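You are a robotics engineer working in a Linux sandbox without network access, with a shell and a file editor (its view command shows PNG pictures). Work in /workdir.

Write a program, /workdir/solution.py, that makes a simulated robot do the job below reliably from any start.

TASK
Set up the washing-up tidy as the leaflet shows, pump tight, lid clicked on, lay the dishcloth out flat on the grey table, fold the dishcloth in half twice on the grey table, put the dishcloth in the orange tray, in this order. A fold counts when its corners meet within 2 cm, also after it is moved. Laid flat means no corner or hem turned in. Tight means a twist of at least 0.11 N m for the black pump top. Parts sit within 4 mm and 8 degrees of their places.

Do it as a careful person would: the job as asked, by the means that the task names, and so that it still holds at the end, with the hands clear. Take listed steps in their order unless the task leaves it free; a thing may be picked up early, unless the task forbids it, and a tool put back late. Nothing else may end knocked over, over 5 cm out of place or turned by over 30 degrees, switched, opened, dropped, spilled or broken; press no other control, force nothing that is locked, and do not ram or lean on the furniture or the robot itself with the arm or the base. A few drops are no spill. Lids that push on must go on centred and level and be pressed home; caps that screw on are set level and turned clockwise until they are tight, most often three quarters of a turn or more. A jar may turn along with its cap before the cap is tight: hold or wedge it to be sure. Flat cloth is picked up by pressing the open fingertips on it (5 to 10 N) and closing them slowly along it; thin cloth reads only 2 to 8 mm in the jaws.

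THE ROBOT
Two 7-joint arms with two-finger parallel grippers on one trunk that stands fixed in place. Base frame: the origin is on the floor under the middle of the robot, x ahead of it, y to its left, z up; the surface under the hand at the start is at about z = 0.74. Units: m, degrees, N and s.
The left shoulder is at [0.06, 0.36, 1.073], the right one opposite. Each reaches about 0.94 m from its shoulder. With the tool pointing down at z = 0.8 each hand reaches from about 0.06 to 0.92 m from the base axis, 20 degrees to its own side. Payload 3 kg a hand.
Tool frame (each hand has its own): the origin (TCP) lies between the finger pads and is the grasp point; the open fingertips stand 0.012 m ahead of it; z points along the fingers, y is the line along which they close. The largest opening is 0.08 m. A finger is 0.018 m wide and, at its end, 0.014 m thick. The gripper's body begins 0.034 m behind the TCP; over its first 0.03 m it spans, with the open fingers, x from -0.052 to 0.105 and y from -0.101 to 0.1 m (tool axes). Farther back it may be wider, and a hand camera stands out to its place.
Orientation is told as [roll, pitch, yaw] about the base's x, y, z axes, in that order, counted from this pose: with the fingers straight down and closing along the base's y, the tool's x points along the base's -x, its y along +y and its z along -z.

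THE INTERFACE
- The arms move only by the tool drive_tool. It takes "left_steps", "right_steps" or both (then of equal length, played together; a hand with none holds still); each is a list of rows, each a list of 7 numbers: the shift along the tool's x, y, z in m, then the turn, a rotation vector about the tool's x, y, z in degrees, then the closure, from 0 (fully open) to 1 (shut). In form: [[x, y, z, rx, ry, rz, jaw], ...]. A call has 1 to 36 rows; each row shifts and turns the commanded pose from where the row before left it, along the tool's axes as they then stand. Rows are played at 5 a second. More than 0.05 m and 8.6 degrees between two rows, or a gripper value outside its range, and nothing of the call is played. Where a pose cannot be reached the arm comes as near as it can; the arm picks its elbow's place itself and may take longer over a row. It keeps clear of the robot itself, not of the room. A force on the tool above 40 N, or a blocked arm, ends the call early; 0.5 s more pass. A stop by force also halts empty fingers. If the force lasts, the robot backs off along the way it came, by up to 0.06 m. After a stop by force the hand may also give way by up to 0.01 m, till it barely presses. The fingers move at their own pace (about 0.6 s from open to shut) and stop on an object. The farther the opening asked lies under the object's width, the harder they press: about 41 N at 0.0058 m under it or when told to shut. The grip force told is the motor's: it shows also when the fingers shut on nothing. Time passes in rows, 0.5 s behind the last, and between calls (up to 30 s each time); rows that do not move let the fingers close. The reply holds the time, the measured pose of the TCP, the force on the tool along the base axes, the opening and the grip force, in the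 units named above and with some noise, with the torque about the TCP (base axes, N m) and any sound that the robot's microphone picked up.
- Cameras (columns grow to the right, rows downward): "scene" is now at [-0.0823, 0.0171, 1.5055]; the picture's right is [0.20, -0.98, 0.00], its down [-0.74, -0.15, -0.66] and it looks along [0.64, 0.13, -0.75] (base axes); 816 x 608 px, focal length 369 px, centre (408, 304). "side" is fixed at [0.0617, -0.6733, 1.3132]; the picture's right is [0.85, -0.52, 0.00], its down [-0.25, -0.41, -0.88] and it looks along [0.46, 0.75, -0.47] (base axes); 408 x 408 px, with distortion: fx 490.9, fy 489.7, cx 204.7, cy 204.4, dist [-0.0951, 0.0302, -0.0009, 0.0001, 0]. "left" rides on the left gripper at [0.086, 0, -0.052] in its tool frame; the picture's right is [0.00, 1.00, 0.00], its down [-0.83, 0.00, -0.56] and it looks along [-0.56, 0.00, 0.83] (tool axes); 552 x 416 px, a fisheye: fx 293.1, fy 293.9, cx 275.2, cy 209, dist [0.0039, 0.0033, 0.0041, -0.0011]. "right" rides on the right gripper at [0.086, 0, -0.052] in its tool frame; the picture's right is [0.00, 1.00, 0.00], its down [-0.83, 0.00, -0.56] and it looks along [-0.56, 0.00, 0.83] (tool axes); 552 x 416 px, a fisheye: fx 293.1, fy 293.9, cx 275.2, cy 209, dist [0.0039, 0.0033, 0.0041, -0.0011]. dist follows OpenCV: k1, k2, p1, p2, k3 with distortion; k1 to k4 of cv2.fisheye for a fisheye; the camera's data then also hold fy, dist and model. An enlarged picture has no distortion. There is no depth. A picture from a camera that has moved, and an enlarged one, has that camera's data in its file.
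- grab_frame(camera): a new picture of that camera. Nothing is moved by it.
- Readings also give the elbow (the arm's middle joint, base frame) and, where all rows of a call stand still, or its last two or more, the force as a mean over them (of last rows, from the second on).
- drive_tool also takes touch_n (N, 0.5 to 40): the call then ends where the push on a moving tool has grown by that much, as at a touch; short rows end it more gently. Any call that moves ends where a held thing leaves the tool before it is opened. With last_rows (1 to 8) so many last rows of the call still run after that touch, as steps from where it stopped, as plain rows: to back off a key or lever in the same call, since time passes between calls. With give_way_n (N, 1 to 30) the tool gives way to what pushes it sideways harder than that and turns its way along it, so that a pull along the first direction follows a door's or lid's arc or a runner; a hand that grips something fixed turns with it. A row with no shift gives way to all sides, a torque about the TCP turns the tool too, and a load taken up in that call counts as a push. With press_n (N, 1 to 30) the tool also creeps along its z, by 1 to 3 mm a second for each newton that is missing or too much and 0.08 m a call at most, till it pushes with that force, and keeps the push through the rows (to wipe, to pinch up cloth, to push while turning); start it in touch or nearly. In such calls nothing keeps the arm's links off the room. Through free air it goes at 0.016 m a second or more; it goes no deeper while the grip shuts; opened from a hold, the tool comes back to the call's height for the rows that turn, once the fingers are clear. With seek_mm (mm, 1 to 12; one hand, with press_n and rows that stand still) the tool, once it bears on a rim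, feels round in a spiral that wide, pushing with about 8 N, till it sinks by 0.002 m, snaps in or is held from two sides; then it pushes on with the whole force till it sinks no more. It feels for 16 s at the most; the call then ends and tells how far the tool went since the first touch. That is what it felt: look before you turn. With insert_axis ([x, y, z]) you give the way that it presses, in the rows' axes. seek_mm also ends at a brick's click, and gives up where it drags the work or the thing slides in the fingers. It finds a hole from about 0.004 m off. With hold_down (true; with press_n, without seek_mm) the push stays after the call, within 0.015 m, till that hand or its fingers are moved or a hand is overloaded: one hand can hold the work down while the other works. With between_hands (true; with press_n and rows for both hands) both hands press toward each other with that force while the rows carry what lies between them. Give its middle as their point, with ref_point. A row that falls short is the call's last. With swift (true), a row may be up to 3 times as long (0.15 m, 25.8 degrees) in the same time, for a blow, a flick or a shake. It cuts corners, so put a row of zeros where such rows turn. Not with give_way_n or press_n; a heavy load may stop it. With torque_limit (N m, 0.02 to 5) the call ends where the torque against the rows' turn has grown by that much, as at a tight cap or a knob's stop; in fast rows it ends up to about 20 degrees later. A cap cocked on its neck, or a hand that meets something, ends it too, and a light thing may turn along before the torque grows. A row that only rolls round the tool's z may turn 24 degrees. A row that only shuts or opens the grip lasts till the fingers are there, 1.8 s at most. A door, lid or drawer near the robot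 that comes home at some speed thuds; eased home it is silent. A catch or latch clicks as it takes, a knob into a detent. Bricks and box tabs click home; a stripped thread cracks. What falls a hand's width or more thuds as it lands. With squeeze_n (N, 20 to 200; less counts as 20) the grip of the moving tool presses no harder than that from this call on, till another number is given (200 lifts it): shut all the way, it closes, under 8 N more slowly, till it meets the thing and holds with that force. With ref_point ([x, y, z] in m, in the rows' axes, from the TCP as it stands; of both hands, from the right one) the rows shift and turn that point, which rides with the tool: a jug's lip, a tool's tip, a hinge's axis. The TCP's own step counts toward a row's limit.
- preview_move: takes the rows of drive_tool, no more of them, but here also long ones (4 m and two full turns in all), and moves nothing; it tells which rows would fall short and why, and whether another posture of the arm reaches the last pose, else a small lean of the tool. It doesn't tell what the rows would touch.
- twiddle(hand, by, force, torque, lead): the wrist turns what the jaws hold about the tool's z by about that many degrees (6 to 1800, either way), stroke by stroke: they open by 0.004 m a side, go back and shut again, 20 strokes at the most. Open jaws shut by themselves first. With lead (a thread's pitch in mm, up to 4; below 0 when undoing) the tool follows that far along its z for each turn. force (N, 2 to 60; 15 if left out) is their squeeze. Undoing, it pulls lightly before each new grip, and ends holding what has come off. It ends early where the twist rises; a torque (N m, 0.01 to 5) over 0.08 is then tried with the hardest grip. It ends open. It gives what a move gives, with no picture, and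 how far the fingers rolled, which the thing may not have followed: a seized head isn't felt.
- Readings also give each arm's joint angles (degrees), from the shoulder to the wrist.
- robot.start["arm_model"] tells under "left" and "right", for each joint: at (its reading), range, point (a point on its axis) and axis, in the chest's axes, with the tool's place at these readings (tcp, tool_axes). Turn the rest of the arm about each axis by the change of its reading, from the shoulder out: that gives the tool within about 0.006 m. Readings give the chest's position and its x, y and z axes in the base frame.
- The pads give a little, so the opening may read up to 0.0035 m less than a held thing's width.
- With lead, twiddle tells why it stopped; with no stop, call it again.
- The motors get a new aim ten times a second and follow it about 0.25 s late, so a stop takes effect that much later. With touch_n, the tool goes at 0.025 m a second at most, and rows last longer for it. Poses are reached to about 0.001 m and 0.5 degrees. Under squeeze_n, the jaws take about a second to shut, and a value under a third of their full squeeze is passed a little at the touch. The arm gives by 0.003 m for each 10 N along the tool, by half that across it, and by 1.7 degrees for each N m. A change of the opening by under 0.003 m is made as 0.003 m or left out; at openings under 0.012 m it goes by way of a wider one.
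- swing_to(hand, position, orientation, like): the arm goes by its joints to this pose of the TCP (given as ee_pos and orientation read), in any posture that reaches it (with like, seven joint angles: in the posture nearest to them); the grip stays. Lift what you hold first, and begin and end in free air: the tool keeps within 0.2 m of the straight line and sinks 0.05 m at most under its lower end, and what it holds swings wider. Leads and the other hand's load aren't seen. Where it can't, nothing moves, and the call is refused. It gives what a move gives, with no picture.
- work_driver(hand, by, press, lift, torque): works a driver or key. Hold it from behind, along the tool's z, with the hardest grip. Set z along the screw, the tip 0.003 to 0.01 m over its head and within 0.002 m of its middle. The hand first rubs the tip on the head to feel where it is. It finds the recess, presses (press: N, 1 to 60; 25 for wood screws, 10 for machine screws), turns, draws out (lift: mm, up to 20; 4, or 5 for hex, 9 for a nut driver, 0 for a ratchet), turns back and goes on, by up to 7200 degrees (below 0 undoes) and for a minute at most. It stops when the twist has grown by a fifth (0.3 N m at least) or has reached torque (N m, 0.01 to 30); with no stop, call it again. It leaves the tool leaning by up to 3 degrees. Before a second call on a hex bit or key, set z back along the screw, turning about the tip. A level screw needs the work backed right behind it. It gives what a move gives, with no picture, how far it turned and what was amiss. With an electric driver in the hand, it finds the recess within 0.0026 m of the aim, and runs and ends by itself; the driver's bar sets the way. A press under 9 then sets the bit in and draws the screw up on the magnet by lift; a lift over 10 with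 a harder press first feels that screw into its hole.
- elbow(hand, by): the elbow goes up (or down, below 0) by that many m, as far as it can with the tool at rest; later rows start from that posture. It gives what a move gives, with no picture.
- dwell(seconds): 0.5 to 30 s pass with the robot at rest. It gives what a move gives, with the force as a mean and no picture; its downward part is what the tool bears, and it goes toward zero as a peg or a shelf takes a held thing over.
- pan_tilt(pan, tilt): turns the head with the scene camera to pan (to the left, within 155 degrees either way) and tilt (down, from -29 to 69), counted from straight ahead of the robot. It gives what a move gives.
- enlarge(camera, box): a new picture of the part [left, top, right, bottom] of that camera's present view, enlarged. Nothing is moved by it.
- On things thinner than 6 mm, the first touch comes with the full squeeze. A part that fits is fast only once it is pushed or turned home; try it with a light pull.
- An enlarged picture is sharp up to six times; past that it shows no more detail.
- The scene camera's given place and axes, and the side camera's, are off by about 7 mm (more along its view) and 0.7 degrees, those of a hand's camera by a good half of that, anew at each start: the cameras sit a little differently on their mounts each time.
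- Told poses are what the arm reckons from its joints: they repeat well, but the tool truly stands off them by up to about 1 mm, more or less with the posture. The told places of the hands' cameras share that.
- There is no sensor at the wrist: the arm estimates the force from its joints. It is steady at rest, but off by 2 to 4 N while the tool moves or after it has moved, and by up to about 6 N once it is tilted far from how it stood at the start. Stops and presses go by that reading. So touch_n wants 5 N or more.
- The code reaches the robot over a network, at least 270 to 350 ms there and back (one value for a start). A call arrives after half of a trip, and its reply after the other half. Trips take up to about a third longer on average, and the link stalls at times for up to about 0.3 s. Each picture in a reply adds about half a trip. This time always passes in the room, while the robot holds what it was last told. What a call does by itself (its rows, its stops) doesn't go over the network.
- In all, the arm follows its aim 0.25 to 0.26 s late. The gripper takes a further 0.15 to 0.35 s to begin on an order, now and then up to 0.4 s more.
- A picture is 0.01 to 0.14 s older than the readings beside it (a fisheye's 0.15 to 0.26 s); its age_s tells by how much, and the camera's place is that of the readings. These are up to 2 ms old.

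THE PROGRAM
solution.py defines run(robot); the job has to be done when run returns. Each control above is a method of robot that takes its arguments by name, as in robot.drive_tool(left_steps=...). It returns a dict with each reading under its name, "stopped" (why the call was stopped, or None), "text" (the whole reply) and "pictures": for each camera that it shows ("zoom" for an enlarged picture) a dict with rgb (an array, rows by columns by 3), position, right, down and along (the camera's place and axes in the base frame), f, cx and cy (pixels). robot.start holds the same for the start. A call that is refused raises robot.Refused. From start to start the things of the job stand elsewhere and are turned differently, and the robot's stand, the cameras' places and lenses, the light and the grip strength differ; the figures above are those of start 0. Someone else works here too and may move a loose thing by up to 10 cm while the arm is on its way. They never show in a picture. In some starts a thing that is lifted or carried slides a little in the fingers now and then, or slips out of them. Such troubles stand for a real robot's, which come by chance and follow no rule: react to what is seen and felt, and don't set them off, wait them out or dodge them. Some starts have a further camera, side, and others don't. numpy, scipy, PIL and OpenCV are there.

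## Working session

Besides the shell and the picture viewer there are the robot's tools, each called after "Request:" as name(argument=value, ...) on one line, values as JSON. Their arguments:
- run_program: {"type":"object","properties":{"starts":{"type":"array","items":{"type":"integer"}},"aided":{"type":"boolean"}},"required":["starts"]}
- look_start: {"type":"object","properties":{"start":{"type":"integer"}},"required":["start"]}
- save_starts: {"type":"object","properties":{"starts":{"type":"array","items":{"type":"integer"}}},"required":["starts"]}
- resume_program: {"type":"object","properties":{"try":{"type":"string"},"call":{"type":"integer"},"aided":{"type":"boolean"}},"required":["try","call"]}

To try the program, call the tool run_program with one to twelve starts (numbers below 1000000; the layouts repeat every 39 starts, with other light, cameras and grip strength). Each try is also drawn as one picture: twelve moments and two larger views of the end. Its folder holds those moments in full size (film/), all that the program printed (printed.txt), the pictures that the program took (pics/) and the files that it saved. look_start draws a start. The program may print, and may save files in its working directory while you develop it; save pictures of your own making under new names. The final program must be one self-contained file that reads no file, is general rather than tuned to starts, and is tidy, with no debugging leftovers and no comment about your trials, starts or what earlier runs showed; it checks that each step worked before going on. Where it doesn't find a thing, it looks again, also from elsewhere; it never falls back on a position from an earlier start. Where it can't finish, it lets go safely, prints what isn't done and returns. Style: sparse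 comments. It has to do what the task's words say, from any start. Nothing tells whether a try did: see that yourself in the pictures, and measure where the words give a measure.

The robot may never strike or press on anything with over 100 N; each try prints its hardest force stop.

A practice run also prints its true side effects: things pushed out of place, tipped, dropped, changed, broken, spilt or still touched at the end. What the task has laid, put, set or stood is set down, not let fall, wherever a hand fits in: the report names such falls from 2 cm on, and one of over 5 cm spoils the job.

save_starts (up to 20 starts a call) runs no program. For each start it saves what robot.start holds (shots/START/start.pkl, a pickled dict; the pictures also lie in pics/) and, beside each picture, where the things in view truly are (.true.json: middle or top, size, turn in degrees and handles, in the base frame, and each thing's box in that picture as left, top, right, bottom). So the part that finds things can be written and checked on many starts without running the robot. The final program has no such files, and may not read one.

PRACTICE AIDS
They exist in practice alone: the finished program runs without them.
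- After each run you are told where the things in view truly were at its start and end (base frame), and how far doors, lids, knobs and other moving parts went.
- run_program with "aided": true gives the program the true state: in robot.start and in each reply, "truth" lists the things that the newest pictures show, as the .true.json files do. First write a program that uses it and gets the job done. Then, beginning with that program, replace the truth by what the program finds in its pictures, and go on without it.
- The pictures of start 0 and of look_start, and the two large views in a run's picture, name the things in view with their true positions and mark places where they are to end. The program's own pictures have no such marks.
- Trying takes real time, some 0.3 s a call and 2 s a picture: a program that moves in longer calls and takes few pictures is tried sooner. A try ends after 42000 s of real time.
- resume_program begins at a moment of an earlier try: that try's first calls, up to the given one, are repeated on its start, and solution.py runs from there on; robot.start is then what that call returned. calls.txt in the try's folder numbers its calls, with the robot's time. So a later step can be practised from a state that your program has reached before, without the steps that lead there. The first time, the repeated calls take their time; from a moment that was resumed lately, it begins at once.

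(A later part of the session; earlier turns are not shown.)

```bash
cd /workdir; cat src/g_courses.py src/h_run.py dev/r_mix.py dev/devhead.py dev/build.py dev/told.py
```

```text
# ---------------------------------------------------------------- courses for one hand or both

# A way is a list of marks; the jaws close along the bearing `closing`, and `pace` is the length of a row.
Mark = namedtuple('Mark', 'pos closing tilt gap pace')
Step = namedtuple('Step', 'pos axes gap pace')
Course = namedtuple('Course', 'cost steps tag station', defaults=[None, None])
AWKWARD = 19


def steps_of(hand, way, flip, lean=0.0):
    """The fingertips tilt toward the closing bearing and lean to its left; high up, they also lean to keep the wrist in easy reach."""
    pos, closing, tilt, gap, pace = (np.array(column, float) for column in zip(*way))
    ahead, height = heading(closing), pos[:, 2] - TABLE
    axes = spin(tilt[:, None] * np.cross(ahead, UP)) @ spin((lean * ahead.T).T) @ spin((closing + flip)[:, None] * UP) @ tool_axes(0)
    wrist = pos - 0.207 * axes[..., 2] - hand.chain.points[0]
    far = np.clip(norm(wrist) - 0.755, 0, 0.1) * np.clip((height - 0.05) / 0.05, 0, 1)
    near = np.clip(0.28 - wrist[:, 0], 0, 0.11) * np.clip((height - 0.08) / 0.12, 0, 1)
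    ease = far[:, None] * unit(np.cross(wrist, UP)) + near[:, None] * LEFT
    return list(map(Step, pos, spin(300 * ease * (gap == 0)[:, None]) @ axes, gap, pace))


def refined(pos, axes):
    """Paths (first index) with poses put in so that no step is long, and where the given poses now are."""
    more, given = [(pos[0], axes[0])], [0]
    for i in range(len(pos) - 1):
        shift, turn = pos[i + 1] - pos[i], spin_of(axes[i + 1] @ np.swapaxes(axes[i], -1, -2))
        count = int(np.ceil(max(norm(shift).max() / 0.05, norm(turn).max() / 12) - 0.001))
        more += [(pos[i] + n / count * shift, spin(n / count * turn) @ axes[i]) for n in range(1, count + 1)]
        given.append(len(more) - 1)
    return *map(np.array, zip(*more)), np.array(given)


class Crew:
    """Chooses among courses and plays them. A plan gives a course for each hand that takes part."""

    def __init__(self, body, room):
        self.body, self.room, self.hands = body, room, (body.left, body.right)

    def rank(self, hand, courses, without, from_here=False):
        """The courses that the arm follows best, their costs, and the room that they take at each step."""
        level, *solids = self.room.solids('cloth', *without)
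        options = [(c.steps[0].pos, c.steps[0].axes, c.cost, n) for n, c in enumerate(courses)]
        if from_here:
            stations = [Station(cost, hand.pos, hand.axes, hand.pos, hand.q, None, n) for *_, cost, n in options]
        else:
            stations = hand.stations(options, [level] + solids, courses[0].steps[0].gap, 0.05, alone=True, keep=len(options))
        if not stations:
            raise Trouble(f'the {hand.name} hand cannot get there')
        poses = [[(s.above, s.axes)] + courses[s.tag].steps for s in stations]
        pos, axes, given = refined(*(np.array([[pose[i] for pose in row] for row in poses]).swapaxes(0, 1) for i in range(2)))
        q, fine = hand.chain.follow(np.array([s.q for s in stations]), pos, axes)
        cost = (np.array([s.cost for s in stations]) + np.maximum(20 - hand.chain.leeway(q).min(0), 0) / 10
                + np.maximum(50 - q[..., 3].min(0), 0) / 6 + np.maximum(10 - np.abs(q[..., 5]).min(0), 0) / 3 + 40 * ~fine.all(0))
        order = np.argsort(cost)
        keep = order[np.sort(np.unique([stations[i].tag for i in order], return_index=True)[1])][:48]
        q, pos, axes = q[:, keep], pos[:, keep], axes[:, keep]
        table = box(vec(self.room.front + 0.5, 0, TABLE - 0.1), (1, 2, 0.2))
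        fingers = np.array([carried(finger_spheres(step.gap), pos[i], axes[i]) for step, i in zip(courses[0].steps, given[1:])])
        room = np.vstack([clearance(solids + [table], hand.chain.spheres(q)) / 2, clearance(solids + [table], carried(PALM, pos, axes)),
                          clearance(solids, fingers)]).min(0)
        ranked = [courses[stations[i].tag]._replace(station=stations[i]) for i in keep]
        return ranked, cost[keep] + crowding(room) + 40 * (room < 0.003), hand.hull(q[given])

    def together(self, courses, from_here=False):
        """The cheapest plan for both hands, from a function that lists a hand's courses."""
        (lefts, left_costs, left_hulls), (rights, right_costs, right_hulls) = (self.rank(hand, courses(hand), (), from_here) for hand in self.hands)
        apart = np.array([separation(left_hulls[:, i, None], right_hulls).min(0) for i in range(len(lefts))])
        costs = left_costs[:, None] + right_costs + crowding(apart / 2) + 40 * (apart < 0.004)
        i, j = np.unravel_index(costs.argmin(), costs.shape)
        log('   PLAN both %.1f' % costs[i, j], lefts[i].tag, rights[j].tag, 'apart %.3f' % apart[i, j])  #DEV
        if costs[i, j] > AWKWARD:
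            raise Trouble('the hands cannot do that together')
        return dict(zip(self.hands, (lefts[i], rights[j])))

    def alone(self, courses, *without, hands=None):
        best = AWKWARD, None
        for hand in hands or self.hands:
            try:
                ranked, costs, _ = self.rank(hand, courses(hand), without)
            except Trouble:
                continue
            if costs.min() < best[0]:
                best = costs.min(), {hand: ranked[costs.argmin()]}
        if not best[1]:
            raise Trouble('neither hand can do that')
        log('   PLAN %s %.1f' % (next(iter(best[1])).name, best[0]), next(iter(best[1].values())).tag)  #DEV
        return best[1]

    def arrive(self, plan):
        """The hands come one after the other, a little wide of their places, and then to their first steps."""
        self.body.play({hand: [(*hand.aim, 1 - course.steps[0].gap / OPEN)] for hand, course in plan.items()})
        middle, hands = np.mean([course.station.pos for course in plan.values()], 0), list(plan)[::-1]
        hands[0].other.park(self.room.solids())
        for hand in hands:
            station = plan[hand].station
            places = station.above + np.array([0.04, 0.08, 0.12, 0.16])[:, None] * (unit(at_height(station.pos - middle, 0)) + UP / 2)
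            postures, fine = hand.chain.follow(station.q, places, [station.axes] * len(places))
            fine &= clearance(self.room.solids(), hand.hull(postures)) > 0.01
            hand.swing([station._replace(above=p, q=q) for p, q in zip(places[fine], postures[fine])] + [station], self.room.solids())
        self.play({hand: [c.steps[0]._replace(pos=c.station.above), c.steps[0]] for hand, c in plan.items()})

    def play(self, steps, **options):
        """Gives whether a touch has ended the steps; where the cloth slips out, they go on."""
        paths = {hand: [(*hand.aim, hand.jaw)] for hand in steps}
        for goals in zip(*steps.values()):
            goals = dict(zip(steps, goals))
            count = max(max(len(hand.path(goal.pos, goal.axes, goal.pace, 8.0, start=paths[hand][-1])),
                            abs(OPEN * (1 - paths[hand][-1][2]) - goal.gap) / (2 * goal.pace)) for hand, goal in goals.items())
            for hand, goal in goals.items():
                poses = hand.path(goal.pos, goal.axes, 1, 180, round(count), paths[hand][-1])
                jaws = np.linspace(paths[hand][-1][2], 1 - goal.gap / OPEN, len(poses) + 1)[1:]
                paths[hand] += [(pos, axes, jaw) for (pos, axes, _), jaw in zip(poses, jaws)]
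        stopped = self.body.play({hand: path[1:] for hand, path in paths.items()}, **options)['stopped'] or ''
        if 'left the tool' in stopped:
            log('   SLIP')  #DEV
            for hand in steps:
                hand.jaw = 1.0
            done = 1 + np.argmin([norm(step.pos - hand.pos) + 10 * step.gap for step in steps[hand]])
            return done < len(steps[hand]) and self.play({hand: rest[done:] for hand, rest in steps.items()}, **options)
        if stopped and 'touch_n' not in options:
            raise Trouble('a hand was stopped: ' + stopped)
        return bool(stopped)

    def perform(self, plan, first, last=None, **options):
        return self.play({hand: course.steps[first:last] for hand, course in plan.items()}, **options)

    def bear(self, plan, force, last):
        """Goes down to the second step till each hand bears with about that force, and on to the last step at that height."""
        rest = {hand: hand.force[2] for hand in plan}
        sinks = {hand: 0.7 * GIVE * force - 0.009 * norm(hand.axes[:2, 2]) for hand in plan}
        lowered = lambda hand, steps: [step._replace(pos=step.pos - sinks[hand] * UP) for step in steps]
        for _ in range(4):
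            self.play({hand: lowered(hand, course.steps[1:2] * 2) for hand, course in plan.items()})
            missing = {hand: force - (hand.force[2] - rest[hand] + (hand.pos[2] - hand.aim.pos[2]) / GIVE) / 2 for hand in plan}
            if max(map(abs, missing.values())) < 0.3 * force + 0.5:
                break
            sinks = {hand: sinks[hand] + GIVE * missing[hand] for hand in plan}
        self.play({hand: lowered(hand, course.steps[2:last]) for hand, course in plan.items()})

    def check_grip(self, plan, least, most):
        """Backs out unless the jaws of each hand are between these openings."""
        if any(hand.gap > most for hand in plan):
            self.body.play({hand: hand.path(count=3) for hand in plan})
        log('   HELD', [hand.gap for hand in plan])  #DEV
        if not all(least < hand.gap < most for hand in plan):
            self.back_out(plan)
            raise Trouble('the grip has missed')

    def back_out(self, plan):
        self.play({hand: [c.steps[0]._replace(pos=pos) for pos in (hand.pos, c.steps[0].pos, c.station.above)] for hand, c in plan.items()})
def run(robot):
    body, room = Body(robot), Room()
    eyes = Eyes(body, room)
    jobs = {'setting up the tidy': Tidy, 'laying out, folding and stowing the dishcloth': Laundry}
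    if start_no() in _LOG.get('cloth first', ()): jobs = dict(list(jobs.items())[::-1])  #DEV
    try:
        eyes.explore()
        for job, worker in list(jobs.items()):
            worker(body, room, eyes).work()
            del jobs[job]
            log('DONE', job)  #DEV
        print('The tidy is set up and the folded dishcloth is in the tray.')
    except (Trouble, robot.Refused) as trouble:
        log('FAILED', trouble)  #DEV
        print(f'Not done: {"; ".join(jobs)} ({trouble}).')
    for hand in (body.left, body.right):
        with suppress(Trouble):
            hand.park(room.solids())
_run = run
def run(robot):
    _LOG['cap'] = 740; _LOG['cloth first'] = range(78, 117)
    try: _run(robot)
    except TimeoutError: log('FAILED cap'); print('cap')
    C, op, top = true_cloth()
    print('corners apart %.0f mm, open %.2f' % (1000 * norm(C[:, None] - C).max(), op))
import os, sys, time, pickle
_LOG = {'f': None, 't0': time.time(), 'n': 0, 'truth': {}, 'rec': []}
def log(*a):
    if _LOG['f'] is None:
        _LOG['f'] = open('log.txt', 'w', buffering=1) if 'runs' in os.getcwd() else sys.stdout
        np.set_printoptions(precision=4, suppress=True, linewidth=220)
    print(*a, file=_LOG['f'])
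def start_no():
    return int(os.getcwd().split('start')[-1].split('_')[0])
def trace(body, control, arguments, reply):
    _LOG['n'] += 1
    for t in reply.get('truth', []) or []:
        _LOG['truth'][t['name']] = t
    opts = {k: (np.round(v, 3).tolist() if isinstance(v, (list, float)) else v) for k, v in arguments.items() if not k.endswith('_steps') and k not in ('like', 'position', 'orientation', 'hand', 'insert_axis')}
    hands = [h for h in (body.left, body.right) if h.name + '_steps' in arguments or arguments.get('hand') == h.name]
    n = [len(v) for k, v in arguments.items() if k.endswith('_steps')][:1]
    known = ('stopped', 'text', 't', 'chest position', 'chest axes', 'head pan, tilt', 'pictures', 'truth', 'taken')
    extra = {k: v for k, v in reply.items() if k not in known and not k.startswith(('left', 'right', 'stopped'))}
    s = ' '.join('%s%s o%s F%s T%s g%.4f' % (h.name[0].upper(), h.pos.tolist(), reply[h.name + '_orientation'], h.force.tolist(), np.round(h.torque, 2).tolist(), h.gap) for h in hands if h.name + '_ee_pos' in reply)
    extra.update({k[-10:]: v for k, v in reply.items() if k.endswith('mean force') and any(k.startswith(h.name) for h in hands) and 'press_n' in arguments})
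    log('  #%d t%.1f %s%s %s %s %s %s' % (_LOG['n'], reply.get('t', -1), control[:5], n or '', opts or '', s.replace(', ', ','), 'STOP:' + reply['stopped'].split('; the comm')[0].replace('stopped in ', '').replace('the force on the tool changed by as much as was asked', 'touch') if reply.get('stopped') else '', extra or ''))
    _LOG['rec'].append((control, arguments, {k: v for k, v in reply.items() if k != 'pictures'}))
    if 'runs' in os.getcwd():
        with open('rec.pkl', 'ab') as f: pickle.dump(_LOG['rec'][-1], f)
    if reply.get('t', 0) > _LOG.get('cap', 1e9): raise TimeoutError('cap')
def resumed(robot):
    """Fills in what a resumed start lacks; tells whether this is a resumed run."""
    if 'arm_model' in robot.start and robot.start.get('t', 0) == 0: return False
    s = pickle.load(open('/workdir/shots/0/start.pkl', 'rb'))
    log('resumed with', [k for k in robot.start if not k.startswith(('left', 'right'))])
    robot.start.setdefault('arm_model', s['arm_model'])
    return True
"""build.py [final] parts...: concatenates src parts into solution.py (or dev/mod.py with 'mod')."""
import sys,re
args=sys.argv[1:]
final='final' in args; mod='mod' in args
parts=[a for a in args if a not in('final','mod')]
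out=[]
for i,p in enumerate(parts):
    s=open('/workdir/'+p).read().strip('\n')
    if final:
        s=re.sub(r'(?ms)^ *#DEV\{.*?#DEV\}\n?','',s)
        s='\n'.join(l for l in s.split('\n') if '#DEV' not in l).replace(' as e:',':')
    out.append(s)
    if i==0 and not final: out.append(open('/workdir/dev/devhead.py').read())
open('/workdir/dev/mod.py' if mod else '/workdir/solution.py','w').write('\n\n\n'.join(out)+'\n')
NAMES = {'tidy base': 'base', 'brown soap bottle': 'bottle', 'black pump top': 'pump', 'pump block': 'block', 'brush dish': 'dish',
         'round pot brush': 'brush', 'steel tin': 'tin', 'wooden tin lid': 'lid', 'orange tray': 'tray', 'tidy leaflet': 'leaflet'}


def told(name, pose, fit, guess=None):
    t = {NAMES.get(k): v for k, v in _LOG['truth'].items()}.get('base' if 'well' in name else name)
    s = '   SEEN %s fit %.2f at %s yaw %.0f' % (name, fit, pose.pos.round(4), bearing(pose.axes[:, 0 if pose.axes[2, 2] > 0.7 else 2]))
    if guess is not None: s += ' moved %s' % ((pose.pos - guess.pos)[:2] * 1000).round(1)
    if t:
        c = np.array(t['centre'])
        if 'well' in name: c = c + WELLS[name.split()[0]][0] * heading(t['yaw'])
        p = on(pose, (0.0085, 0, 0.045)) if name == 'pump' else pose.pos
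        s += ' err %s true yaw %.0f tilt %.0f foot %.3f' % (((p - c)[:2] * 1000).round(1), t['yaw'], t['tilt'], t['foot_top_z'][0])
    log(s)


def true_cloth():
    c = _LOG['truth'].get('dishcloth')
    return (np.array(c['own_corners']), c['lies_open'], c['top_z']) if c else (np.zeros((4, 3)), 0, 0)


def told_cloth(outline):
    C, op, top = true_cloth()
    _LOG['pic'] = _LOG.get('pic', 0) + 1
    D = norm(C[:, None] - C) * 1000
    log('CLOTH %d share %.2f open %.2f top %.0f' % (_LOG['pic'], outline.share, op, 1000 * (top - TABLE)), ' '.join('(%3.0f %4.0f %2.0f)' % tuple(q) for q in 1000 * (C - TABLE * UP)),
        '| %.0f %.0f %.0f %.0f max %.0f' % (D[0, 1], D[1, 2], D[2, 3], D[3, 0], D.max()), '' if outline.whole else 'CUT')
    if 'runs' not in os.getcwd(): return
    im = np.clip(outline.image[..., ::-1] * 1.3, 0, 255).astype(np.uint8).copy()
    px = lambda p: (int((outline.grid[0, 0, 1] - p[1]) * 1000), int((outline.grid[0, 0, 0] - p[0]) * 1000))
    if op:
        for i, c in enumerate(C): cv2.circle(im, px(c), 2, (0, 0, 255), -1); cv2.putText(im, str(i), px(c), 0, 0.6, (0, 255, 255))
    _LOG['im'], _LOG['px'] = im, px
    mark()


def mark(*points, text=''):
    if 'im' not in _LOG: return
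    for p in points: cv2.circle(_LOG['im'], _LOG['px'](p), 9, (255, 0, 255), 2)
    if text: _LOG['line'] = (_LOG['pic'], _LOG['line'][1] + 1 if _LOG.get('line', (0,))[0] == _LOG['pic'] else 0); cv2.putText(_LOG['im'], text, (80, 520 - 26 * _LOG['line'][1]), 0, 0.8, (0, 255, 255), 2)
    cv2.imwrite('top%02d.jpg' % _LOG['pic'], _LOG['im'][70:530, 70:530])


def told_offer(quad, count, goal):
    C = true_cloth()[0]
    near = [C[norm((C - q)[:, :2]).argmin()] for q in quad[:count]]
    log('   offer off', np.round((quad[:count, 0] - goal[0]) * 1000, 1), 'y %.0f' % (1000 * (quad[:count, 1].mean() - goal[1])), 'true - seen', [np.round((c - q) * 1000).tolist() for c, q in zip(near, quad)])
```

```bash
cd /workdir; cat src/c_view.py src/e_sheet.py; cat src/d_parts.py | head -120
```

```text
# ---------------------------------------------------------------- pictures

LENS_AT = vec(0.086, 0, -0.052)
CLEAR_SIGHT = unit(vec(-0.375, 0, 0.927))  # middle of what a hand camera sees past the fingers


class View:
    """A picture and its camera; `mount` corrects the camera's place and turn in the frame `holder`."""

    def __init__(self, picture, holder=np.eye(3), mount=np.zeros(6)):
        self.rgb = np.asarray(picture['rgb'], np.float32)
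        self.told = Pose(vec(picture['position']), Rotation.from_matrix(np.c_[picture['right'], picture['down'], picture['along']]).as_matrix())
        self.focal = vec(picture['f'], picture.get('fy', picture['f']))
        self.centre = vec(picture['cx'], picture['cy'])
        self.fisheye = np.r_[1, picture['dist']][::-1] if picture.get('model') == 'fisheye' else None
        self.holder = holder
        self.correct(mount)

    def correct(self, mount):
        self.pos = self.told.pos + self.holder @ mount[:3]
        self.axes = spin(self.holder @ mount[3:]) @ self.told.axes

    def project(self, points):
        d = (points - self.pos) @ self.axes
        if self.fisheye is None:
            return self.centre + self.focal * d[..., :2] / np.maximum(d[..., 2:], 1e-6)
        off = np.maximum(norm(d[..., :2]), 1e-9)
        angle = np.arctan2(off, d[..., 2])
        return self.centre + self.focal * d[..., :2] * (angle * np.polyval(self.fisheye, angle ** 2) / off)[..., None]

    def rays(self, pixels):
        flat = (pixels - self.centre) / self.focal
        depth = np.ones(flat.shape[:-1])
        if self.fisheye is not None:
            angle = off = np.maximum(norm(flat), 1e-9)
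            for _ in range(4):
                angle = off / np.polyval(self.fisheye, angle ** 2)
            depth = off / np.tan(angle)
        return unit(np.concatenate([flat, depth[..., None]], -1)) @ self.axes.T

    def on_plane(self, pixels, z):
        rays = self.rays(pixels)
        return self.pos + rays * ((z - self.pos[2]) / rays[..., 2])[..., None]

    def shows(self, points):
        pixels = self.project(points)
        return pixels.min() > 8 and (self.rgb.shape[1::-1] - pixels).min() > 8

    def sample(self, points, image=None):
        pixels = self.project(points).astype(np.float32)
        return cv2.remap(self.rgb if image is None else image, pixels[..., 0], pixels[..., 1], cv2.INTER_LINEAR)


def disc(radius):
    return cv2.getStructuringElement(cv2.MORPH_ELLIPSE, (2 * radius + 1,) * 2)


def ground_grid(centre, half, step, yaw=0.0):
    """Points of a level square, rows running against its x and columns against its y."""
    line = -np.arange(-half, half + step / 2, step)
    return centre + line[:, None, None] * heading(yaw) + line[None, :, None] * heading(yaw + 90)


def viewpoints(target, distance, leans=(0, 10, 20), yaws=np.arange(-180, 180, 15.0)):
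    options = []
    for lean in leans:
        for yaw in yaws:
            axes = tool_axes(yaw, 22 - lean)
            options.append((target - axes @ (distance * CLEAR_SIGHT + LENS_AT), axes, abs(lean - leans[0]) / 10, None))
    return options
# ---------------------------------------------------------------- seeing the cloth

# The cloth's own frame has x along a short hem and y along a long one; corners are numbered anticlockwise.
CLOTH = vec(0.275, 0.33)
CORNERS = np.array([(0, 0), (1, 0), (1, 1), (0, 1)]) * CLOTH
Tip = namedtuple('Tip', 'pos inward fill misfit')


def soft(depth):
    return np.clip(depth / 0.003 + 0.5, 0, 1)


def plaid(points):
    """Greenness of the cloth at points of its own frame: 1 in the checks, 0 beside it."""
    inside = soft(CLOTH / 2 - np.abs(points - CLOTH / 2)).prod(-1)
    check = soft(np.abs(wrap(points - (0.002, 0.0313), vec(0.0346, 0.0341))) - 0.0037).prod(-1)
    return (inside * (0.26 + 0.74 * check)).astype(np.float32)


def patch(number, along, inward):
    """The pattern on a grid that is counted from one of the corners."""
    return plaid(CORNERS[number] + along[:, None, None] * heading(90 * number)[:2] + inward[:, None] * heading(90 * number + 90)[:2])


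def sides_of(quad):
    return norm(np.roll(quad, -1, 0) - quad)


def matched(quad, model):
    """The same corners, in the order of the model's."""
    return min((np.roll(quad, n, 0) for n in range(4)), key=lambda q: norm(q - q.mean(0) - model + model.mean(0)).sum())


class Outline:
    """The cloth as seen from above, in a level picture of 1 mm pixels."""
    STEP = 0.001

    def __init__(self, view, centre):
        self.grid = ground_grid(at_height(centre, TABLE + 0.003), 0.3, self.STEP)
        self.image = view.sample(self.grid)  #DEV
        red, green, blue = np.log(cv2.GaussianBlur(view.sample(self.grid), (0, 0), 0.9) + 6).transpose(2, 0, 1)
        tint, warmth = green - (red + blue) / 2, green - red
        grey = (np.abs(tint - 0.015) < 0.05) & (np.abs(warmth) < 0.25) & (green > 3.5)
        if grey.any():
            tint, warmth = tint - np.median(tint[grey]), warmth - np.median(warmth[grey])
        checks = cv2.morphologyEx(((tint > 0.17) & (warmth > 0.15)).astype(np.uint8), cv2.MORPH_OPEN, disc(1))
        if checks.sum() < 2000:
            raise Trouble('the dishcloth is not in view')
        mask = cv2.dilate(checks, disc(10)) & (tint > 0.05) & (warmth > 0.03)
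        mask = cv2.morphologyEx(cv2.morphologyEx(mask, cv2.MORPH_CLOSE, disc(4)), cv2.MORPH_OPEN, disc(2))
        contour = max(cv2.findContours(mask, cv2.RETR_EXTERNAL, cv2.CHAIN_APPROX_NONE)[0], key=cv2.contourArea)
        self.mask = cv2.drawContours(np.zeros_like(mask), [contour], 0, 1, -1)
        self.green = (np.clip(tint / np.median(tint[checks > 0]), 0, 1) * cv2.dilate(self.mask, disc(3))).astype(np.float32)
        self.index = contour[:, 0, 1], contour[:, 0, 0]
        self.edge = self.grid[self.index]
        self.share = self.mask.sum() * self.STEP ** 2 / CLOTH.prod()
        self.centre = self.grid[self.mask > 0].mean(0)
        self.whole = view.shows(self.edge) and 0 < contour.min() and contour.max() < len(mask) - 1

    def at(self, points):
        pixels = ((self.grid[0, 0] - points) / self.STEP).astype(np.float32)
        return cv2.remap(self.green, pixels[..., 1], pixels[..., 0], cv2.INTER_LINEAR)

    def spheres(self):
        return balls(self.grid[::25, ::25][self.mask[::25, ::25] > 0] + 0.008 * UP, 0.02)

    def corner(self, pos, inward):
        """How unlike a corner of the cloth this place is, and the place and bisector that fit best."""
        line, search = np.arange(-10, 53) * self.STEP, np.arange(-20, 59) * self.STEP
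        weight = (1 / (1 + (np.hypot(*np.meshgrid(line, line)) / 0.05) ** 4)).astype(np.float32)
        patches = [patch(number, line, line) for number in range(4)]
        found = []
        for angle in inward + np.arange(-24, 25, 3):
            a, b = heading(angle - 45), heading(angle + 45)
            seen = self.at(pos + search[:, None, None] * a + search[None, :, None] * b)
            for pattern in patches + [p.T.copy() for p in patches]:
                misfit, _, (j, i), _ = cv2.minMaxLoc(cv2.matchTemplate(seen, pattern, cv2.TM_SQDIFF, mask=weight))
                found.append((np.sqrt(max(misfit, 0) / (weight ** 2).sum()), pos + (search[i] - line[0]) * a + (search[j] - line[0]) * b, angle))
        return min(found, key=lambda f: f[0])

    def tips(self):
        kernel = disc(20).astype(np.float32)
        fill = cv2.filter2D(self.mask.astype(np.float32), -1, kernel / kernel.sum())[self.index]
        tips = []
        for i in np.flatnonzero((fill <= ndimage.minimum_filter1d(fill, 31, mode='wrap')) & (fill < 0.44)):
            pos = self.edge[i]
            if all(norm(pos - tip.pos) > 0.015 for tip in tips):
                inward = bearing(self.grid[(self.mask > 0) & (norm(self.grid - pos) < 0.025)].mean(0) - pos)
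                misfit, *fitted = self.corner(pos, inward)
                tips.append(Tip(*(fitted if misfit < 0.2 else (pos, inward)), fill[i], misfit))
        return tips

    def border(self):
        """The outline in even steps, anticlockwise, with its direction and how unlike a hem the cloth is there."""
        smooth = ndimage.gaussian_filter1d(self.edge, 4, axis=0, mode='wrap')
        smooth = smooth[::1 if np.cross(smooth, np.roll(smooth, -1, 0))[:, 2].sum() > 0 else -1]
        along = np.r_[0, np.cumsum(norm(np.diff(smooth, axis=0)))]
        line = np.stack([np.interp(np.arange(0, along[-1], self.STEP), along, c) for c in smooth.T], -1)
        ahead = unit(ndimage.gaussian_filter1d(line, 7, axis=0, order=1, mode='wrap'))
        strip = line[:, None] + np.arange(-11, 44)[:, None] * self.STEP * np.cross(UP, ahead)[:, None]
        seen = self.at(np.pad(strip, ((20, 19), (0, 0), (0, 0)), mode='wrap'))
        patterns = [patch(number, np.arange(first, first + 40) * self.STEP, np.arange(-6, 38) * self.STEP) for number in range(4) for first in range(100, 134, 2)]
        misfit = np.min([cv2.matchTemplate(seen, pattern, cv2.TM_SQDIFF).min(1) for pattern in patterns], 0)
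        return line, ahead, np.sqrt(np.maximum(misfit, 0) / patterns[0].size)

    def hems(self):
        """Pairs of tips, clockwise, each with a score for being the two ends of one hem."""
        tips, (line, ahead, misfit) = self.tips(), self.border()
        places = np.array([norm(line - tip.pos).argmin() for tip in tips])
        dents = np.maximum(wrap(bearing(ahead) - bearing(np.roll(ahead, -1, 0))), 0) / 100
        pairs = []
        for first, place in zip(tips, places):
            steps = (places - place) % len(line)
            for second, count in zip(tips, steps):
                if 150 < count < 380 and norm(first.pos - second.pos) > 0.125:
                    arc = np.arange(place + 20, place + count - 20) % len(line)
                    kinks = sum(0.44 - tip.fill for tip, n in zip(tips, steps) if 15 < n < count - 15)
                    ends = np.sort([(tip.misfit, tip.fill) for tip in (first, second)], 0) * [(3, 3), (5, 22)]
                    score = 13 - ends.sum() - 12 * np.minimum(misfit[arc], 0.3).mean() - dents[arc].sum() - 3 * kinks - 0.023 * max(250 - count, 0)
                    pairs.append((score, second, first))
        return sorted(pairs, key=lambda pair: -pair[0])

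    def quad(self):
        """Where straight lines fitted to the four sides meet: near left, near right, far right, far left."""
        rect = cv2.boxPoints(cv2.minAreaRect((self.edge[:, :2] * 1000).astype(np.float32))) / 1000
        lines = []
        for a, b in zip(rect, np.roll(rect, -1, 0)):
            along = unit(b - a)
            out = vec(along[1], -along[0])
            s, d = (self.edge[:, :2] - a) @ along / norm(b - a), (self.edge[:, :2] - a) @ out
            side = (s > 0.15) & (s < 0.85) & (np.abs(d) < 0.04)
            slope, offset = np.polyfit(s[side], d[side], 1) if side.sum() > 20 else (0, 0)
            lines.append((a + offset * out, b - a + slope * out))
        quad = np.array([vec(p + u * np.linalg.solve(np.c_[u, -v], q - p)[0], TABLE) for (p, u), (q, v) in zip(lines, lines[1:] + lines[:1])])
        quad = quad[np.argsort(bearing(quad - quad.mean(0)))]
        return np.roll(quad, -(np.roll(quad, -1, 0) - quad)[:, 1].argmin(), 0)

    def near_side(self):
        """The quad, narrowed to where its near side really is straight."""
        quad = self.quad()
        along = unit(quad[1] - quad[0])
        offsets = self.edge - quad[0]
        reach = (offsets @ along)[np.abs(offsets @ np.cross(UP, along)) < 0.008]
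        return np.clip([reach.min(initial=1), reach.max(initial=0)], 0, sides_of(quad)[0])

    def flaw(self):
        """The worst of the signs that the cloth is not flat, each as a share of what passes."""
        quad, (line, _, misfit) = self.quad(), self.border()
        inward = bearing(unit(np.roll(quad, 1, 0) - quad) + unit(np.roll(quad, -1, 0) - quad))
        signs = [(1 - self.share) / 0.05, np.abs(np.sort(sides_of(quad)) - np.repeat(CLOTH, 2)).max() / 0.008,
                 misfit[norm(line[:, None] - quad).min(1) > 0.035].max() / 0.23, *(self.corner(*c)[0] / 0.15 for c in zip(quad, inward))]
        log('   flaws', np.round(signs, 2), np.round(sides_of(quad) * 1000))  #DEV
        return max(signs)
# ---------------------------------------------------------------- seeing the parts

def hoop(radius, z, x=0.0, count=24):
    return radius * heading(np.arange(count) * 360 / count) + (x, 0, z)


def frame(length, width, z, count=40):
    square = hoop(1, 0, count=count)
    return square / np.abs(square).max(-1, keepdims=True) * (length / 2, width / 2, 0) + z * UP


def edge(bright, dark, weight=1.0):
    return [('contrast', bright, weight / 2), ('contrast', dark, -weight / 2)]


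def rim(radius, z):
    return edge(hoop(radius, z, count=36), np.vstack([hoop(radius - 0.003, z), hoop(radius + 0.003, z)]), 1.5)


# How each thing looks: (map, points in the thing's frame, weight).
LOOKS = {
    'base': [('wood', frame(0.206, 0.07, 0.022), 0.5), ('wood', frame(0.236, 0.1, 0.01), -0.3),
             *edge(*(np.vstack([hoop(r + side, 0.022, x) for x, r in WELLS.values()]) for side in (0.0013, -0.0013)))],
    'bottle': [('red', hoop(0.019, 0.076), 0.5), ('dark', hoop(0.006, 0.0993), 0.3), *edge(hoop(0.0117, 0.0993), hoop(0.009, 0.0993))],
    'dish': [('cream', hoop(0.0265, 0.028), 0.3), ('wood', hoop(0.032, 0.028), -0.1), *rim(0.0265, 0.028)],
    'tin': [('cream', hoop(0.012, 0.075), -0.3), ('dark', hoop(0.012, 0.075), 0.2), *rim(0.0205, 0.075)],
    'lid': [('wood', hoop(0.02, 0.017), 0.7), ('wood', hoop(0.028, 0.012), -0.5), ('dark', hoop(0.008, 0.017), -0.5),
            *edge(hoop(0.0212, 0.017), hoop(0.0238, 0.017))],
    'brush': [('wood', np.vstack([hoop(0.02, 0.022), hoop(0.013, 0.053)]), 0.7), ('wood', hoop(0.031, 0.02), -0.5), ('red', hoop(0.013, 0.053), -0.5),
              *edge(hoop(0.0142, 0.052), hoop(0.0172, 0.052), 0.7), *edge(hoop(0.0212, 0.026), hoop(0.0245, 0.026), 0.4)],
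    'block': [('wood', frame(0.043, 0.043, 0.056), 0.7), ('wood', frame(0.064, 0.064, 0.04), -0.4), ('dark', hoop(0.0015, 0.056), 0.3),
              *edge(frame(0.0454, 0.0454, 0.056), frame(0.0506, 0.0506, 0.056))],
    'pump head': [('black', np.vstack([hoop(0.012, 0.054, count=8), hoop(0.012, 0.063, count=8), hoop(0.005, 0.086, count=6)]), 0.6),
                  ('black', lattice([0.016, 0.023, 0.03], [0], [0.086]), 0.15)],
    'tray': [('wood', frame(0.18, 0.23, 0.022), 1), ('wood', frame(0.21, 0.26, 0.012), -0.5), *edge(frame(0.187, 0.237, 0.022, 80), frame(0.193, 0.243, 0.022, 80), 0.5)]}
LOOKS['pump'] = LOOKS['pump head'] + [('contrast', lattice([0], [0], np.linspace(0.003, 0.035, 8)), 0.25)]
LOOKS.update({name + ' well': edge(hoop(r + 0.0013, 0.022, count=48), hoop(r - 0.0013, 0.022, count=48)) for name, (_, r) in WELLS.items()})
# Cylinders whose outlines show: (foot, axis, radius, length, weight), with a negative weight for a bright one.
SHAPES = {'pump head': [((0, 0, 0.0503), UP, 0.0166, 0.0157, 0.5), ((0, 0, 0.081), UP, 0.0094, 0.0085, 0.35), ((0.008, 0, 0.0862), heading(0), 0.004, 0.0255, 0.45)]}
SHAPES['pump'] = SHAPES['pump head'] + [((0, 0, 0), UP, 0.003, 0.045, -0.4)]
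YAW_STEPS = {'base': np.arange(0, 360, 4.0), 'block': np.arange(0, 90, 10.0), 'tray': np.arange(0, 180, 5.0)}
LEAST_FIT = {'base': 0.6, 'bottle': 0.8, 'dish': 0.6, 'tin': 0.55, 'lid': 0.6, 'block': 0.6, 'brush': 0.45, 'pump': 0.95, 'tray': 0.7}


def outline(eye, foot, axis, radius, low, high):
    """Points round a cylinder as it shows from `eye`, for many poses at once."""
    height = ((eye - foot) * axis).sum(-1, keepdims=True)
    near = eye - foot - height * axis
    graze = np.arccos(np.minimum(radius / norm(near), 1))[:, None]
    arc, line = np.linspace(-0.8, 0.8, int(2 + 500 * radius)), np.linspace(low, high, int(3 + 200 * (high - low)))[1:-1]
    ends = [np.where(facing, np.pi + (np.pi - graze) * arc, graze * arc) for facing in (height < low, height > high)]
    angles = np.hstack(ends + [side * graze * np.ones_like(line) for side in (1, -1)])[..., None]
    along = vec(np.full_like(arc, low), np.full_like(arc, high), line, line)[:, None]
    near, axis = unit(near)[:, None], axis[:, None]
    return foot[:, None] + along * axis + radius * (np.cos(angles) * near + np.sin(angles) * np.cross(axis, near))


def shades(rgb):
    return np.log(cv2.GaussianBlur(rgb, (0, 0), 0.7) + 4)


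class Sight(View):
    """A picture turned into maps of what its pixels look like; `grey` is the table's shade."""

    def __init__(self, picture, holder, mount, grey):
        super().__init__(picture, holder, mount)
        shade = shades(self.rgb) - grey
        red, _, blue = np.moveaxis(cv2.GaussianBlur(shade - shade[..., 1:2], (0, 0), 1), -1, 0)
        light, pixels = shade.mean(-1), self.focal[0] / (self.pos[2] - TABLE - 0.02)
        ramp = lambda value, low, high: np.clip((value - low) / (high - low), 0, 1).astype(np.float32)
        smooth = cv2.GaussianBlur(light, (0, 0), 0.0006 * pixels)
        around = np.minimum(cv2.morphologyEx(smooth, cv2.MORPH_CLOSE, np.ones((int(0.075 * pixels),) * 2, np.uint8)), 0)
        self.maps = {'light': light.astype(np.float32), 'wood': ramp(red - blue, 0.15, 0.3), 'red': ramp(red, 0.24, 0.32), 'dark': ramp(-light, 0.4, 0.8),
                     'cream': ramp(red - blue, 0.02, 0.1), 'black': ramp(around - light, 0.3, 0.7) * ramp(np.hypot(red, blue), 0.25, 0.12),
                     'contrast': np.tanh((smooth - cv2.GaussianBlur(light, (0, 0), 0.003 * pixels)) / 0.1).astype(np.float32)}

    def match(self, name, pos, axes):
        """How well the thing would fit at each of these poses."""
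        looks = [(kind, points @ np.swapaxes(axes, -1, -2) + pos[:, None], weight) for kind, points, weight in LOOKS[name]]
        for foot, axis, radius, length, weight in SHAPES.get(name, ()):
            looks += edge(*(outline(self.pos, pos + axes @ foot, axes @ axis, radius + d, -d, length + d) for d in (0.0012, -0.0012)), weight)
        return sum(weight * self.sample(points, self.maps[kind]).mean(-1) for kind, points, weight in looks)


def scan(name, sights, centre, half, turns, taken=(), lift=0.0, slack=0.006):
    """The free pose on a grid that fits best, where each picture may be off by `slack`."""
    step = 0.002
    grid, planes, best = ground_grid(centre, half, step), {}, (-99, None)
    barred = -9.0 * (clearance(taken, balls(grid.reshape(-1, 3) + 0.005 * UP)[:, None]) < 0.008).reshape(grid.shape[:2])
    size = 2 * int(max(norm(points).max() for _, points, _ in LOOKS[name]) / step) + 5
    for axes in turns:
        kernels = {}
        for kind, points, weight in LOOKS[name]:
            for x, y, z in points @ axes.T:
                kernel = kernels.setdefault((kind, round((z + lift) / 0.004) * 0.004), np.zeros((size, size), np.float32))
                kernel[size // 2 - round(x / step), size // 2 - round(y / step)] += weight / len(points)
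        total = barred
        for n, sight in enumerate(sights):
            fit = 0
            for (kind, z), kernel in kernels.items():
                if (n, kind, z) not in planes:
                    planes[n, kind, z] = sight.sample(ground_grid(centre + z * UP, half + size // 2 * step, step), sight.maps[kind])
                fit = fit + cv2.matchTemplate(planes[n, kind, z], kernel, cv2.TM_CCORR)
            total = total + cv2.dilate(fit, disc(round(slack / step))) + 0.05 * fit
        if total.max() > best[0]:
            best = total.max(), Pose(grid[np.unravel_index(total.argmax(), total.shape)] + lift * UP, axes)
    return best[1]


def settle(name, sights, pose, reach, turn=0.0):
    """The pose nearby that fits best, and how well it fits."""
    random, pivot = np.random.default_rng(0), COLLAR * UP * (name == 'pump')
    if name == 'pump' and not lies(pose):
        name = 'pump head'
    spread, count = vec(reach, reach, turn), 500 if turn else 250
    tries = spread * random.uniform(-1, 1, (6 * count, 3))
    for _ in range(9):
        axes = spin(tries[:, 2:] * UP) @ pose.axes
        pos = on(pose, pivot) + tries * (1, 1, 0) - axes @ pivot
        fit = np.mean([sight.match(name, pos, axes) for sight in sights], 0)
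```

```bash
cd /workdir; sed -n 120,300p src/d_parts.py
```

```text
        fit = np.mean([sight.match(name, pos, axes) for sight in sights], 0)
        best, spread = tries[np.argsort(-fit)[:10]], spread * 0.6
        tries = np.vstack([best, np.repeat(best, count // 10, 0) + spread * random.normal(0, 0.25, (count, 3))])
    return Pose(pos[fit.argmax()], axes[fit.argmax()]), fit.max()


def lies(pose):
    return pose.axes[2, 2] < 0.7


def lying(collar, yaw, side, tipped):
    """A pump with its head toward `yaw` and its spout to one side; it rests on its collar or has tipped onto its head."""
    tilt, roll, height = (107.3, 78, 0.0188) if tipped else (90, 66, 0.017)
    axes = spin(yaw * UP) @ spin([0, tilt, 0]) @ spin(side * roll * UP)
    return Pose(at_height(collar, TABLE + height) - COLLAR * axes[:, 2], axes)


def light_steps(sight, start, across, along):
    """Places on a line over the table top, and how the light rises there on most lines beside it."""
    places = start + np.arange(0, 0.3, 0.0005)[:, None] * across
    light = np.median(sight.sample(places[:, None] + np.linspace(0, 1, 60)[:, None] * along, sight.maps['light']), 1)
    return places, ndimage.gaussian_filter1d(light, 2, order=1)


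class Eyes:
    """Finds things with the left hand's camera."""

    def __init__(self, body, room):
        self.body, self.room, self.hand = body, room, body.left
        self.mount, self.grey = np.zeros(6), None

    def look(self, wide=False):
        reply = self.body.call('grab_frame', camera='left') if wide else self.body.call('enlarge', camera='left', box=[110, 0, 440, 295])
        picture = reply['pictures']['left' if wide else 'zoom']
        if self.grey is None:
            view = View(picture)
            self.grey = np.median(view.sample(ground_grid(vec(0.58, 0.22, TABLE), 0.12, 0.005), shades(view.rgb)), (0, 1))
        return Sight(picture, self.hand.axes, self.mount, self.grey)

    def visit(self, target, distance, leans=(0, 10, 20), yaws=np.arange(-180, 180, 15.0)):
        solids = self.room.solids()
        self.hand.other.park(solids)
        self.hand.swing(self.hand.stations(viewpoints(target, distance, leans, yaws), solids, self.hand.gap, 0.0), solids)
        return self.look()

    def explore(self):
        """Finds the table and all that is on it, and how the camera sits on its mount."""
        room = self.room
        first = self.visit(vec(0.48, 0.3, TABLE), 0.5, yaws=(0, -15, 15))
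        self.find_edges(first)
        self.survey(calibrate=True)
        first.correct(self.mount)
        self.find_edges(first)
        self.find_tray()
        self.find_cloth(vec(room.front + 0.26, room.wall - 0.5, TABLE))

    def find_edges(self, sight):
        places, rise = light_steps(sight, vec(0.2, 0.05, TABLE), heading(0), vec(0, 0.45, 0))
        steps = np.flatnonzero((rise > 0.035) & (rise == ndimage.maximum_filter1d(rise, 21)))
        if not len(steps):
            raise Trouble('the front edge of the table is not in view')
        self.room.front = places[steps[-1], 0]
        places, rise = light_steps(sight, vec(self.room.front + 0.02, 0.45, TABLE), heading(90), vec(0.25, 0, 0))
        self.room.wall = places[rise.argmin(), 1] + 0.01
        log('edges %.4f %.4f' % (self.room.front, self.room.wall))  #DEV

    def find_tray(self):
        room = self.room
        places = [vec(room.front + x, room.wall - y, TABLE) for x, y in ((0.24, 0.72), (0.42, 0.76), (0.2, 0.6))]
        places.insert(0, room.things['tray'].pos if 'tray' in room.things else places[0])
        for centre, yaw in zip(places, (-45, 0, -30, -60)):
            sight = self.visit(centre, 0.5, (0, 10, 20, 30, 40, 50), yaw + np.array([0, 15, -15, 30, -30]))
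            pose, fit = settle('tray', [sight], scan('tray', [sight], centre, 0.2, spin(YAW_STEPS['tray'][:, None] * UP), slack=0.002), 0.006, 4)
            told('tray', pose, fit)  #DEV
            if fit > LEAST_FIT['tray']:
                room.things['tray'] = pose
                return pose
        raise Trouble('the tray is not in view')

    def find_cloth(self, centre):
        room = self.room
        places = [centre] + [vec(room.front + x, room.wall - y, TABLE) for y in (0.55, 0.75, 0.3) for x in (0.3, 0.05)]
        for _ in range(8):
            centre = places.pop(0) if places else centre
            try:
                outline = Outline(self.visit(centre, 0.47, (0, 10, 20, 30)), centre)
            except Trouble:
                continue
            room.cloth = outline.spheres()
            told_cloth(outline)  #DEV
            if outline.whole:
                return outline
            places.insert(0, outline.centre)
        raise Trouble('cannot find the dishcloth')

    def survey(self, calibrate=False):
        """Finds the base and the parts that are not yet in it, from three sides."""
        room = self.room
        lost = [name for name in ('base', 'bottle', 'dish', 'tin', 'lid', 'block', 'brush', 'pump') if name not in room.fitted]
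        for inset, yaws in ((0.25, (0, 80, -150)), (0.4, (-45, 45, -110)), (0.18, (-20, 110, -90))):
            centre, sights = vec(room.front + 0.23, room.wall - inset, TABLE), []
            for distance, leans, yaw in zip((0.5, 0.46, 0.46), ((0, 10, 20), (15, 5, 25), (10, 0, 20)), yaws):
                try:
                    sights.append(self.visit(centre, distance, leans, yaw + np.array([0, 15, -15, 30, -30])))
                except Trouble:
                    continue
            if len(sights) < 1 + calibrate:
                continue
            wanted, lost = lost, self.find_parts(sights, lost, centre)
            if calibrate:
                self.calibrate(sights)
                self.find_parts(sights, [name for name in wanted if name not in lost])
                calibrate = False
            if not lost:
                return
        raise Trouble('cannot find the ' + ', '.join(lost))

    def find_parts(self, sights, names, centre=None):
        """Searches round `centre`, or only refines what is known; gives the names of the things that do not show."""
        room, lost = self.room, []
        taken = [half_space(vec(room.front, 0, 0), vec(1, 0, 0)), half_space(vec(0, room.wall, 0), vec(0, -1, 0))]
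        taken += [solid for name, pose in room.things.items() if name not in names + room.fitted for solid in solids_of(name, pose)]
        for name in names:
            if centre is None:
                guesses = [room.things[name]]
            elif name == 'pump':
                guesses = self.pump_guesses(sights, centre, taken, room.things['block'])
            else:
                guesses = [scan(name, sights, centre, 0.29, spin(YAW_STEPS.get(name, np.zeros(1))[:, None] * UP), taken)]
            if name == room.offered:
                guesses += [upright(room.seat(name) + high * UP, yaw) for high in (0, PARTS[name].rim)
                            for yaw in range(0, 360, 40 if name == 'pump' else 360)]
            found = [settle(name, sights, guess, 0.008, {'base': 4, 'block': 10, 'pump': 20}.get(name, 0)) for guess in guesses]
            fits = [fit / (0.7 if pose.pos[2] > TABLE + 0.003 and not lies(pose) else 1) for pose, fit in found]
            room.things[name] = found[np.argmax(fits)][0]
            told(name, room.things[name], max(fits))  #DEV
            if name == 'base':
                room.move_base(room.things[name])
            if max(fits) < LEAST_FIT[name]:
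                lost.append(name)
            else:
                taken += solids_of(name, room.things[name])
        return lost

    @staticmethod
    def pump_guesses(sights, centre, taken, block):
        turns = [lying(centre, yaw, side, False).axes for yaw in range(0, 360, 15) for side in (1, -1)]
        rough = scan('pump', sights, centre, 0.31, turns, taken, 0.017, 0.004)
        return ([lying(on(rough, COLLAR * UP), bearing(rough.axes[:, 2]), side, tipped) for side in (1, -1) for tipped in (False, True)]
                + [upright(block.pos + 0.006 * UP, yaw) for yaw in range(0, 360, 40)])

    def calibrate(self, sights):
        """The mount for which all pictures agree on where the rims are."""
        things = self.room.things
        rims = {**{name + ' well': (upright(on(things['base'], (x, 0, 0))), 0.022) for name, (x, _) in WELLS.items()},
                **{name: (things[name], ROUND[name][-1][-1]) for name in ('bottle', 'dish', 'tin', 'lid')}}
        heights = np.array([TABLE + top for _, top in rims.values()])
        found = [[settle(name, [sight], pose, 0.012) for name, (pose, _) in rims.items()] for sight in sights]
        pixels = [sight.project(np.array([at_height(pose.pos, z) for (pose, _), z in zip(row, heights)])) for sight, row in zip(sights, found)]
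        trust = np.array([[fit > LEAST_FIT.get(name, 0.4) for name, (_, fit) in zip(rims, row)] for row in found])[..., None] + 1e-6

        def misfit(mount):
            for sight in sights:
                sight.correct(mount)
            places = np.array([sight.on_plane(p, heights)[:, :2] for sight, p in zip(sights, pixels)])
            spacing = (norm(places[:, 0] - places[:, 2]) - WELLS['tin'][0] + WELLS['bottle'][0]) * trust[:, 0, 0] * trust[:, 2, 0]
            return vec((trust * (places - (trust * places).sum(0) / trust.sum(0))).ravel() / 0.0004, spacing / 0.0002, mount / usual)

        usual = np.repeat([0.004, 0.4], 3)
        self.mount = least_squares(misfit, np.zeros(6), x_scale=usual, loss='soft_l1').x
        rest = misfit(self.mount)
        log('mount', self.mount * np.repeat([1000, 1], 3), 'rms %.2f' % np.sqrt(np.mean(rest ** 2)), 'trusted', trust.sum().round())  #DEV

    def confirm(self, name, pose, reach=0.012, turn=0.0, share=1.0, sights=None):
        """The thing's pose, if it is about where it is expected."""
        found, fit = settle(name, sights or [self.look(wide=True)], pose, reach, turn)
        told(name, found, fit, pose)  #DEV
        if fit < share * LEAST_FIT[name] * (0.7 if name == 'pump' and not lies(pose) else 1) or norm(found.pos - pose.pos) > 2 * reach:
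            raise Trouble(f'the {name} is not where it was')
        return found
```

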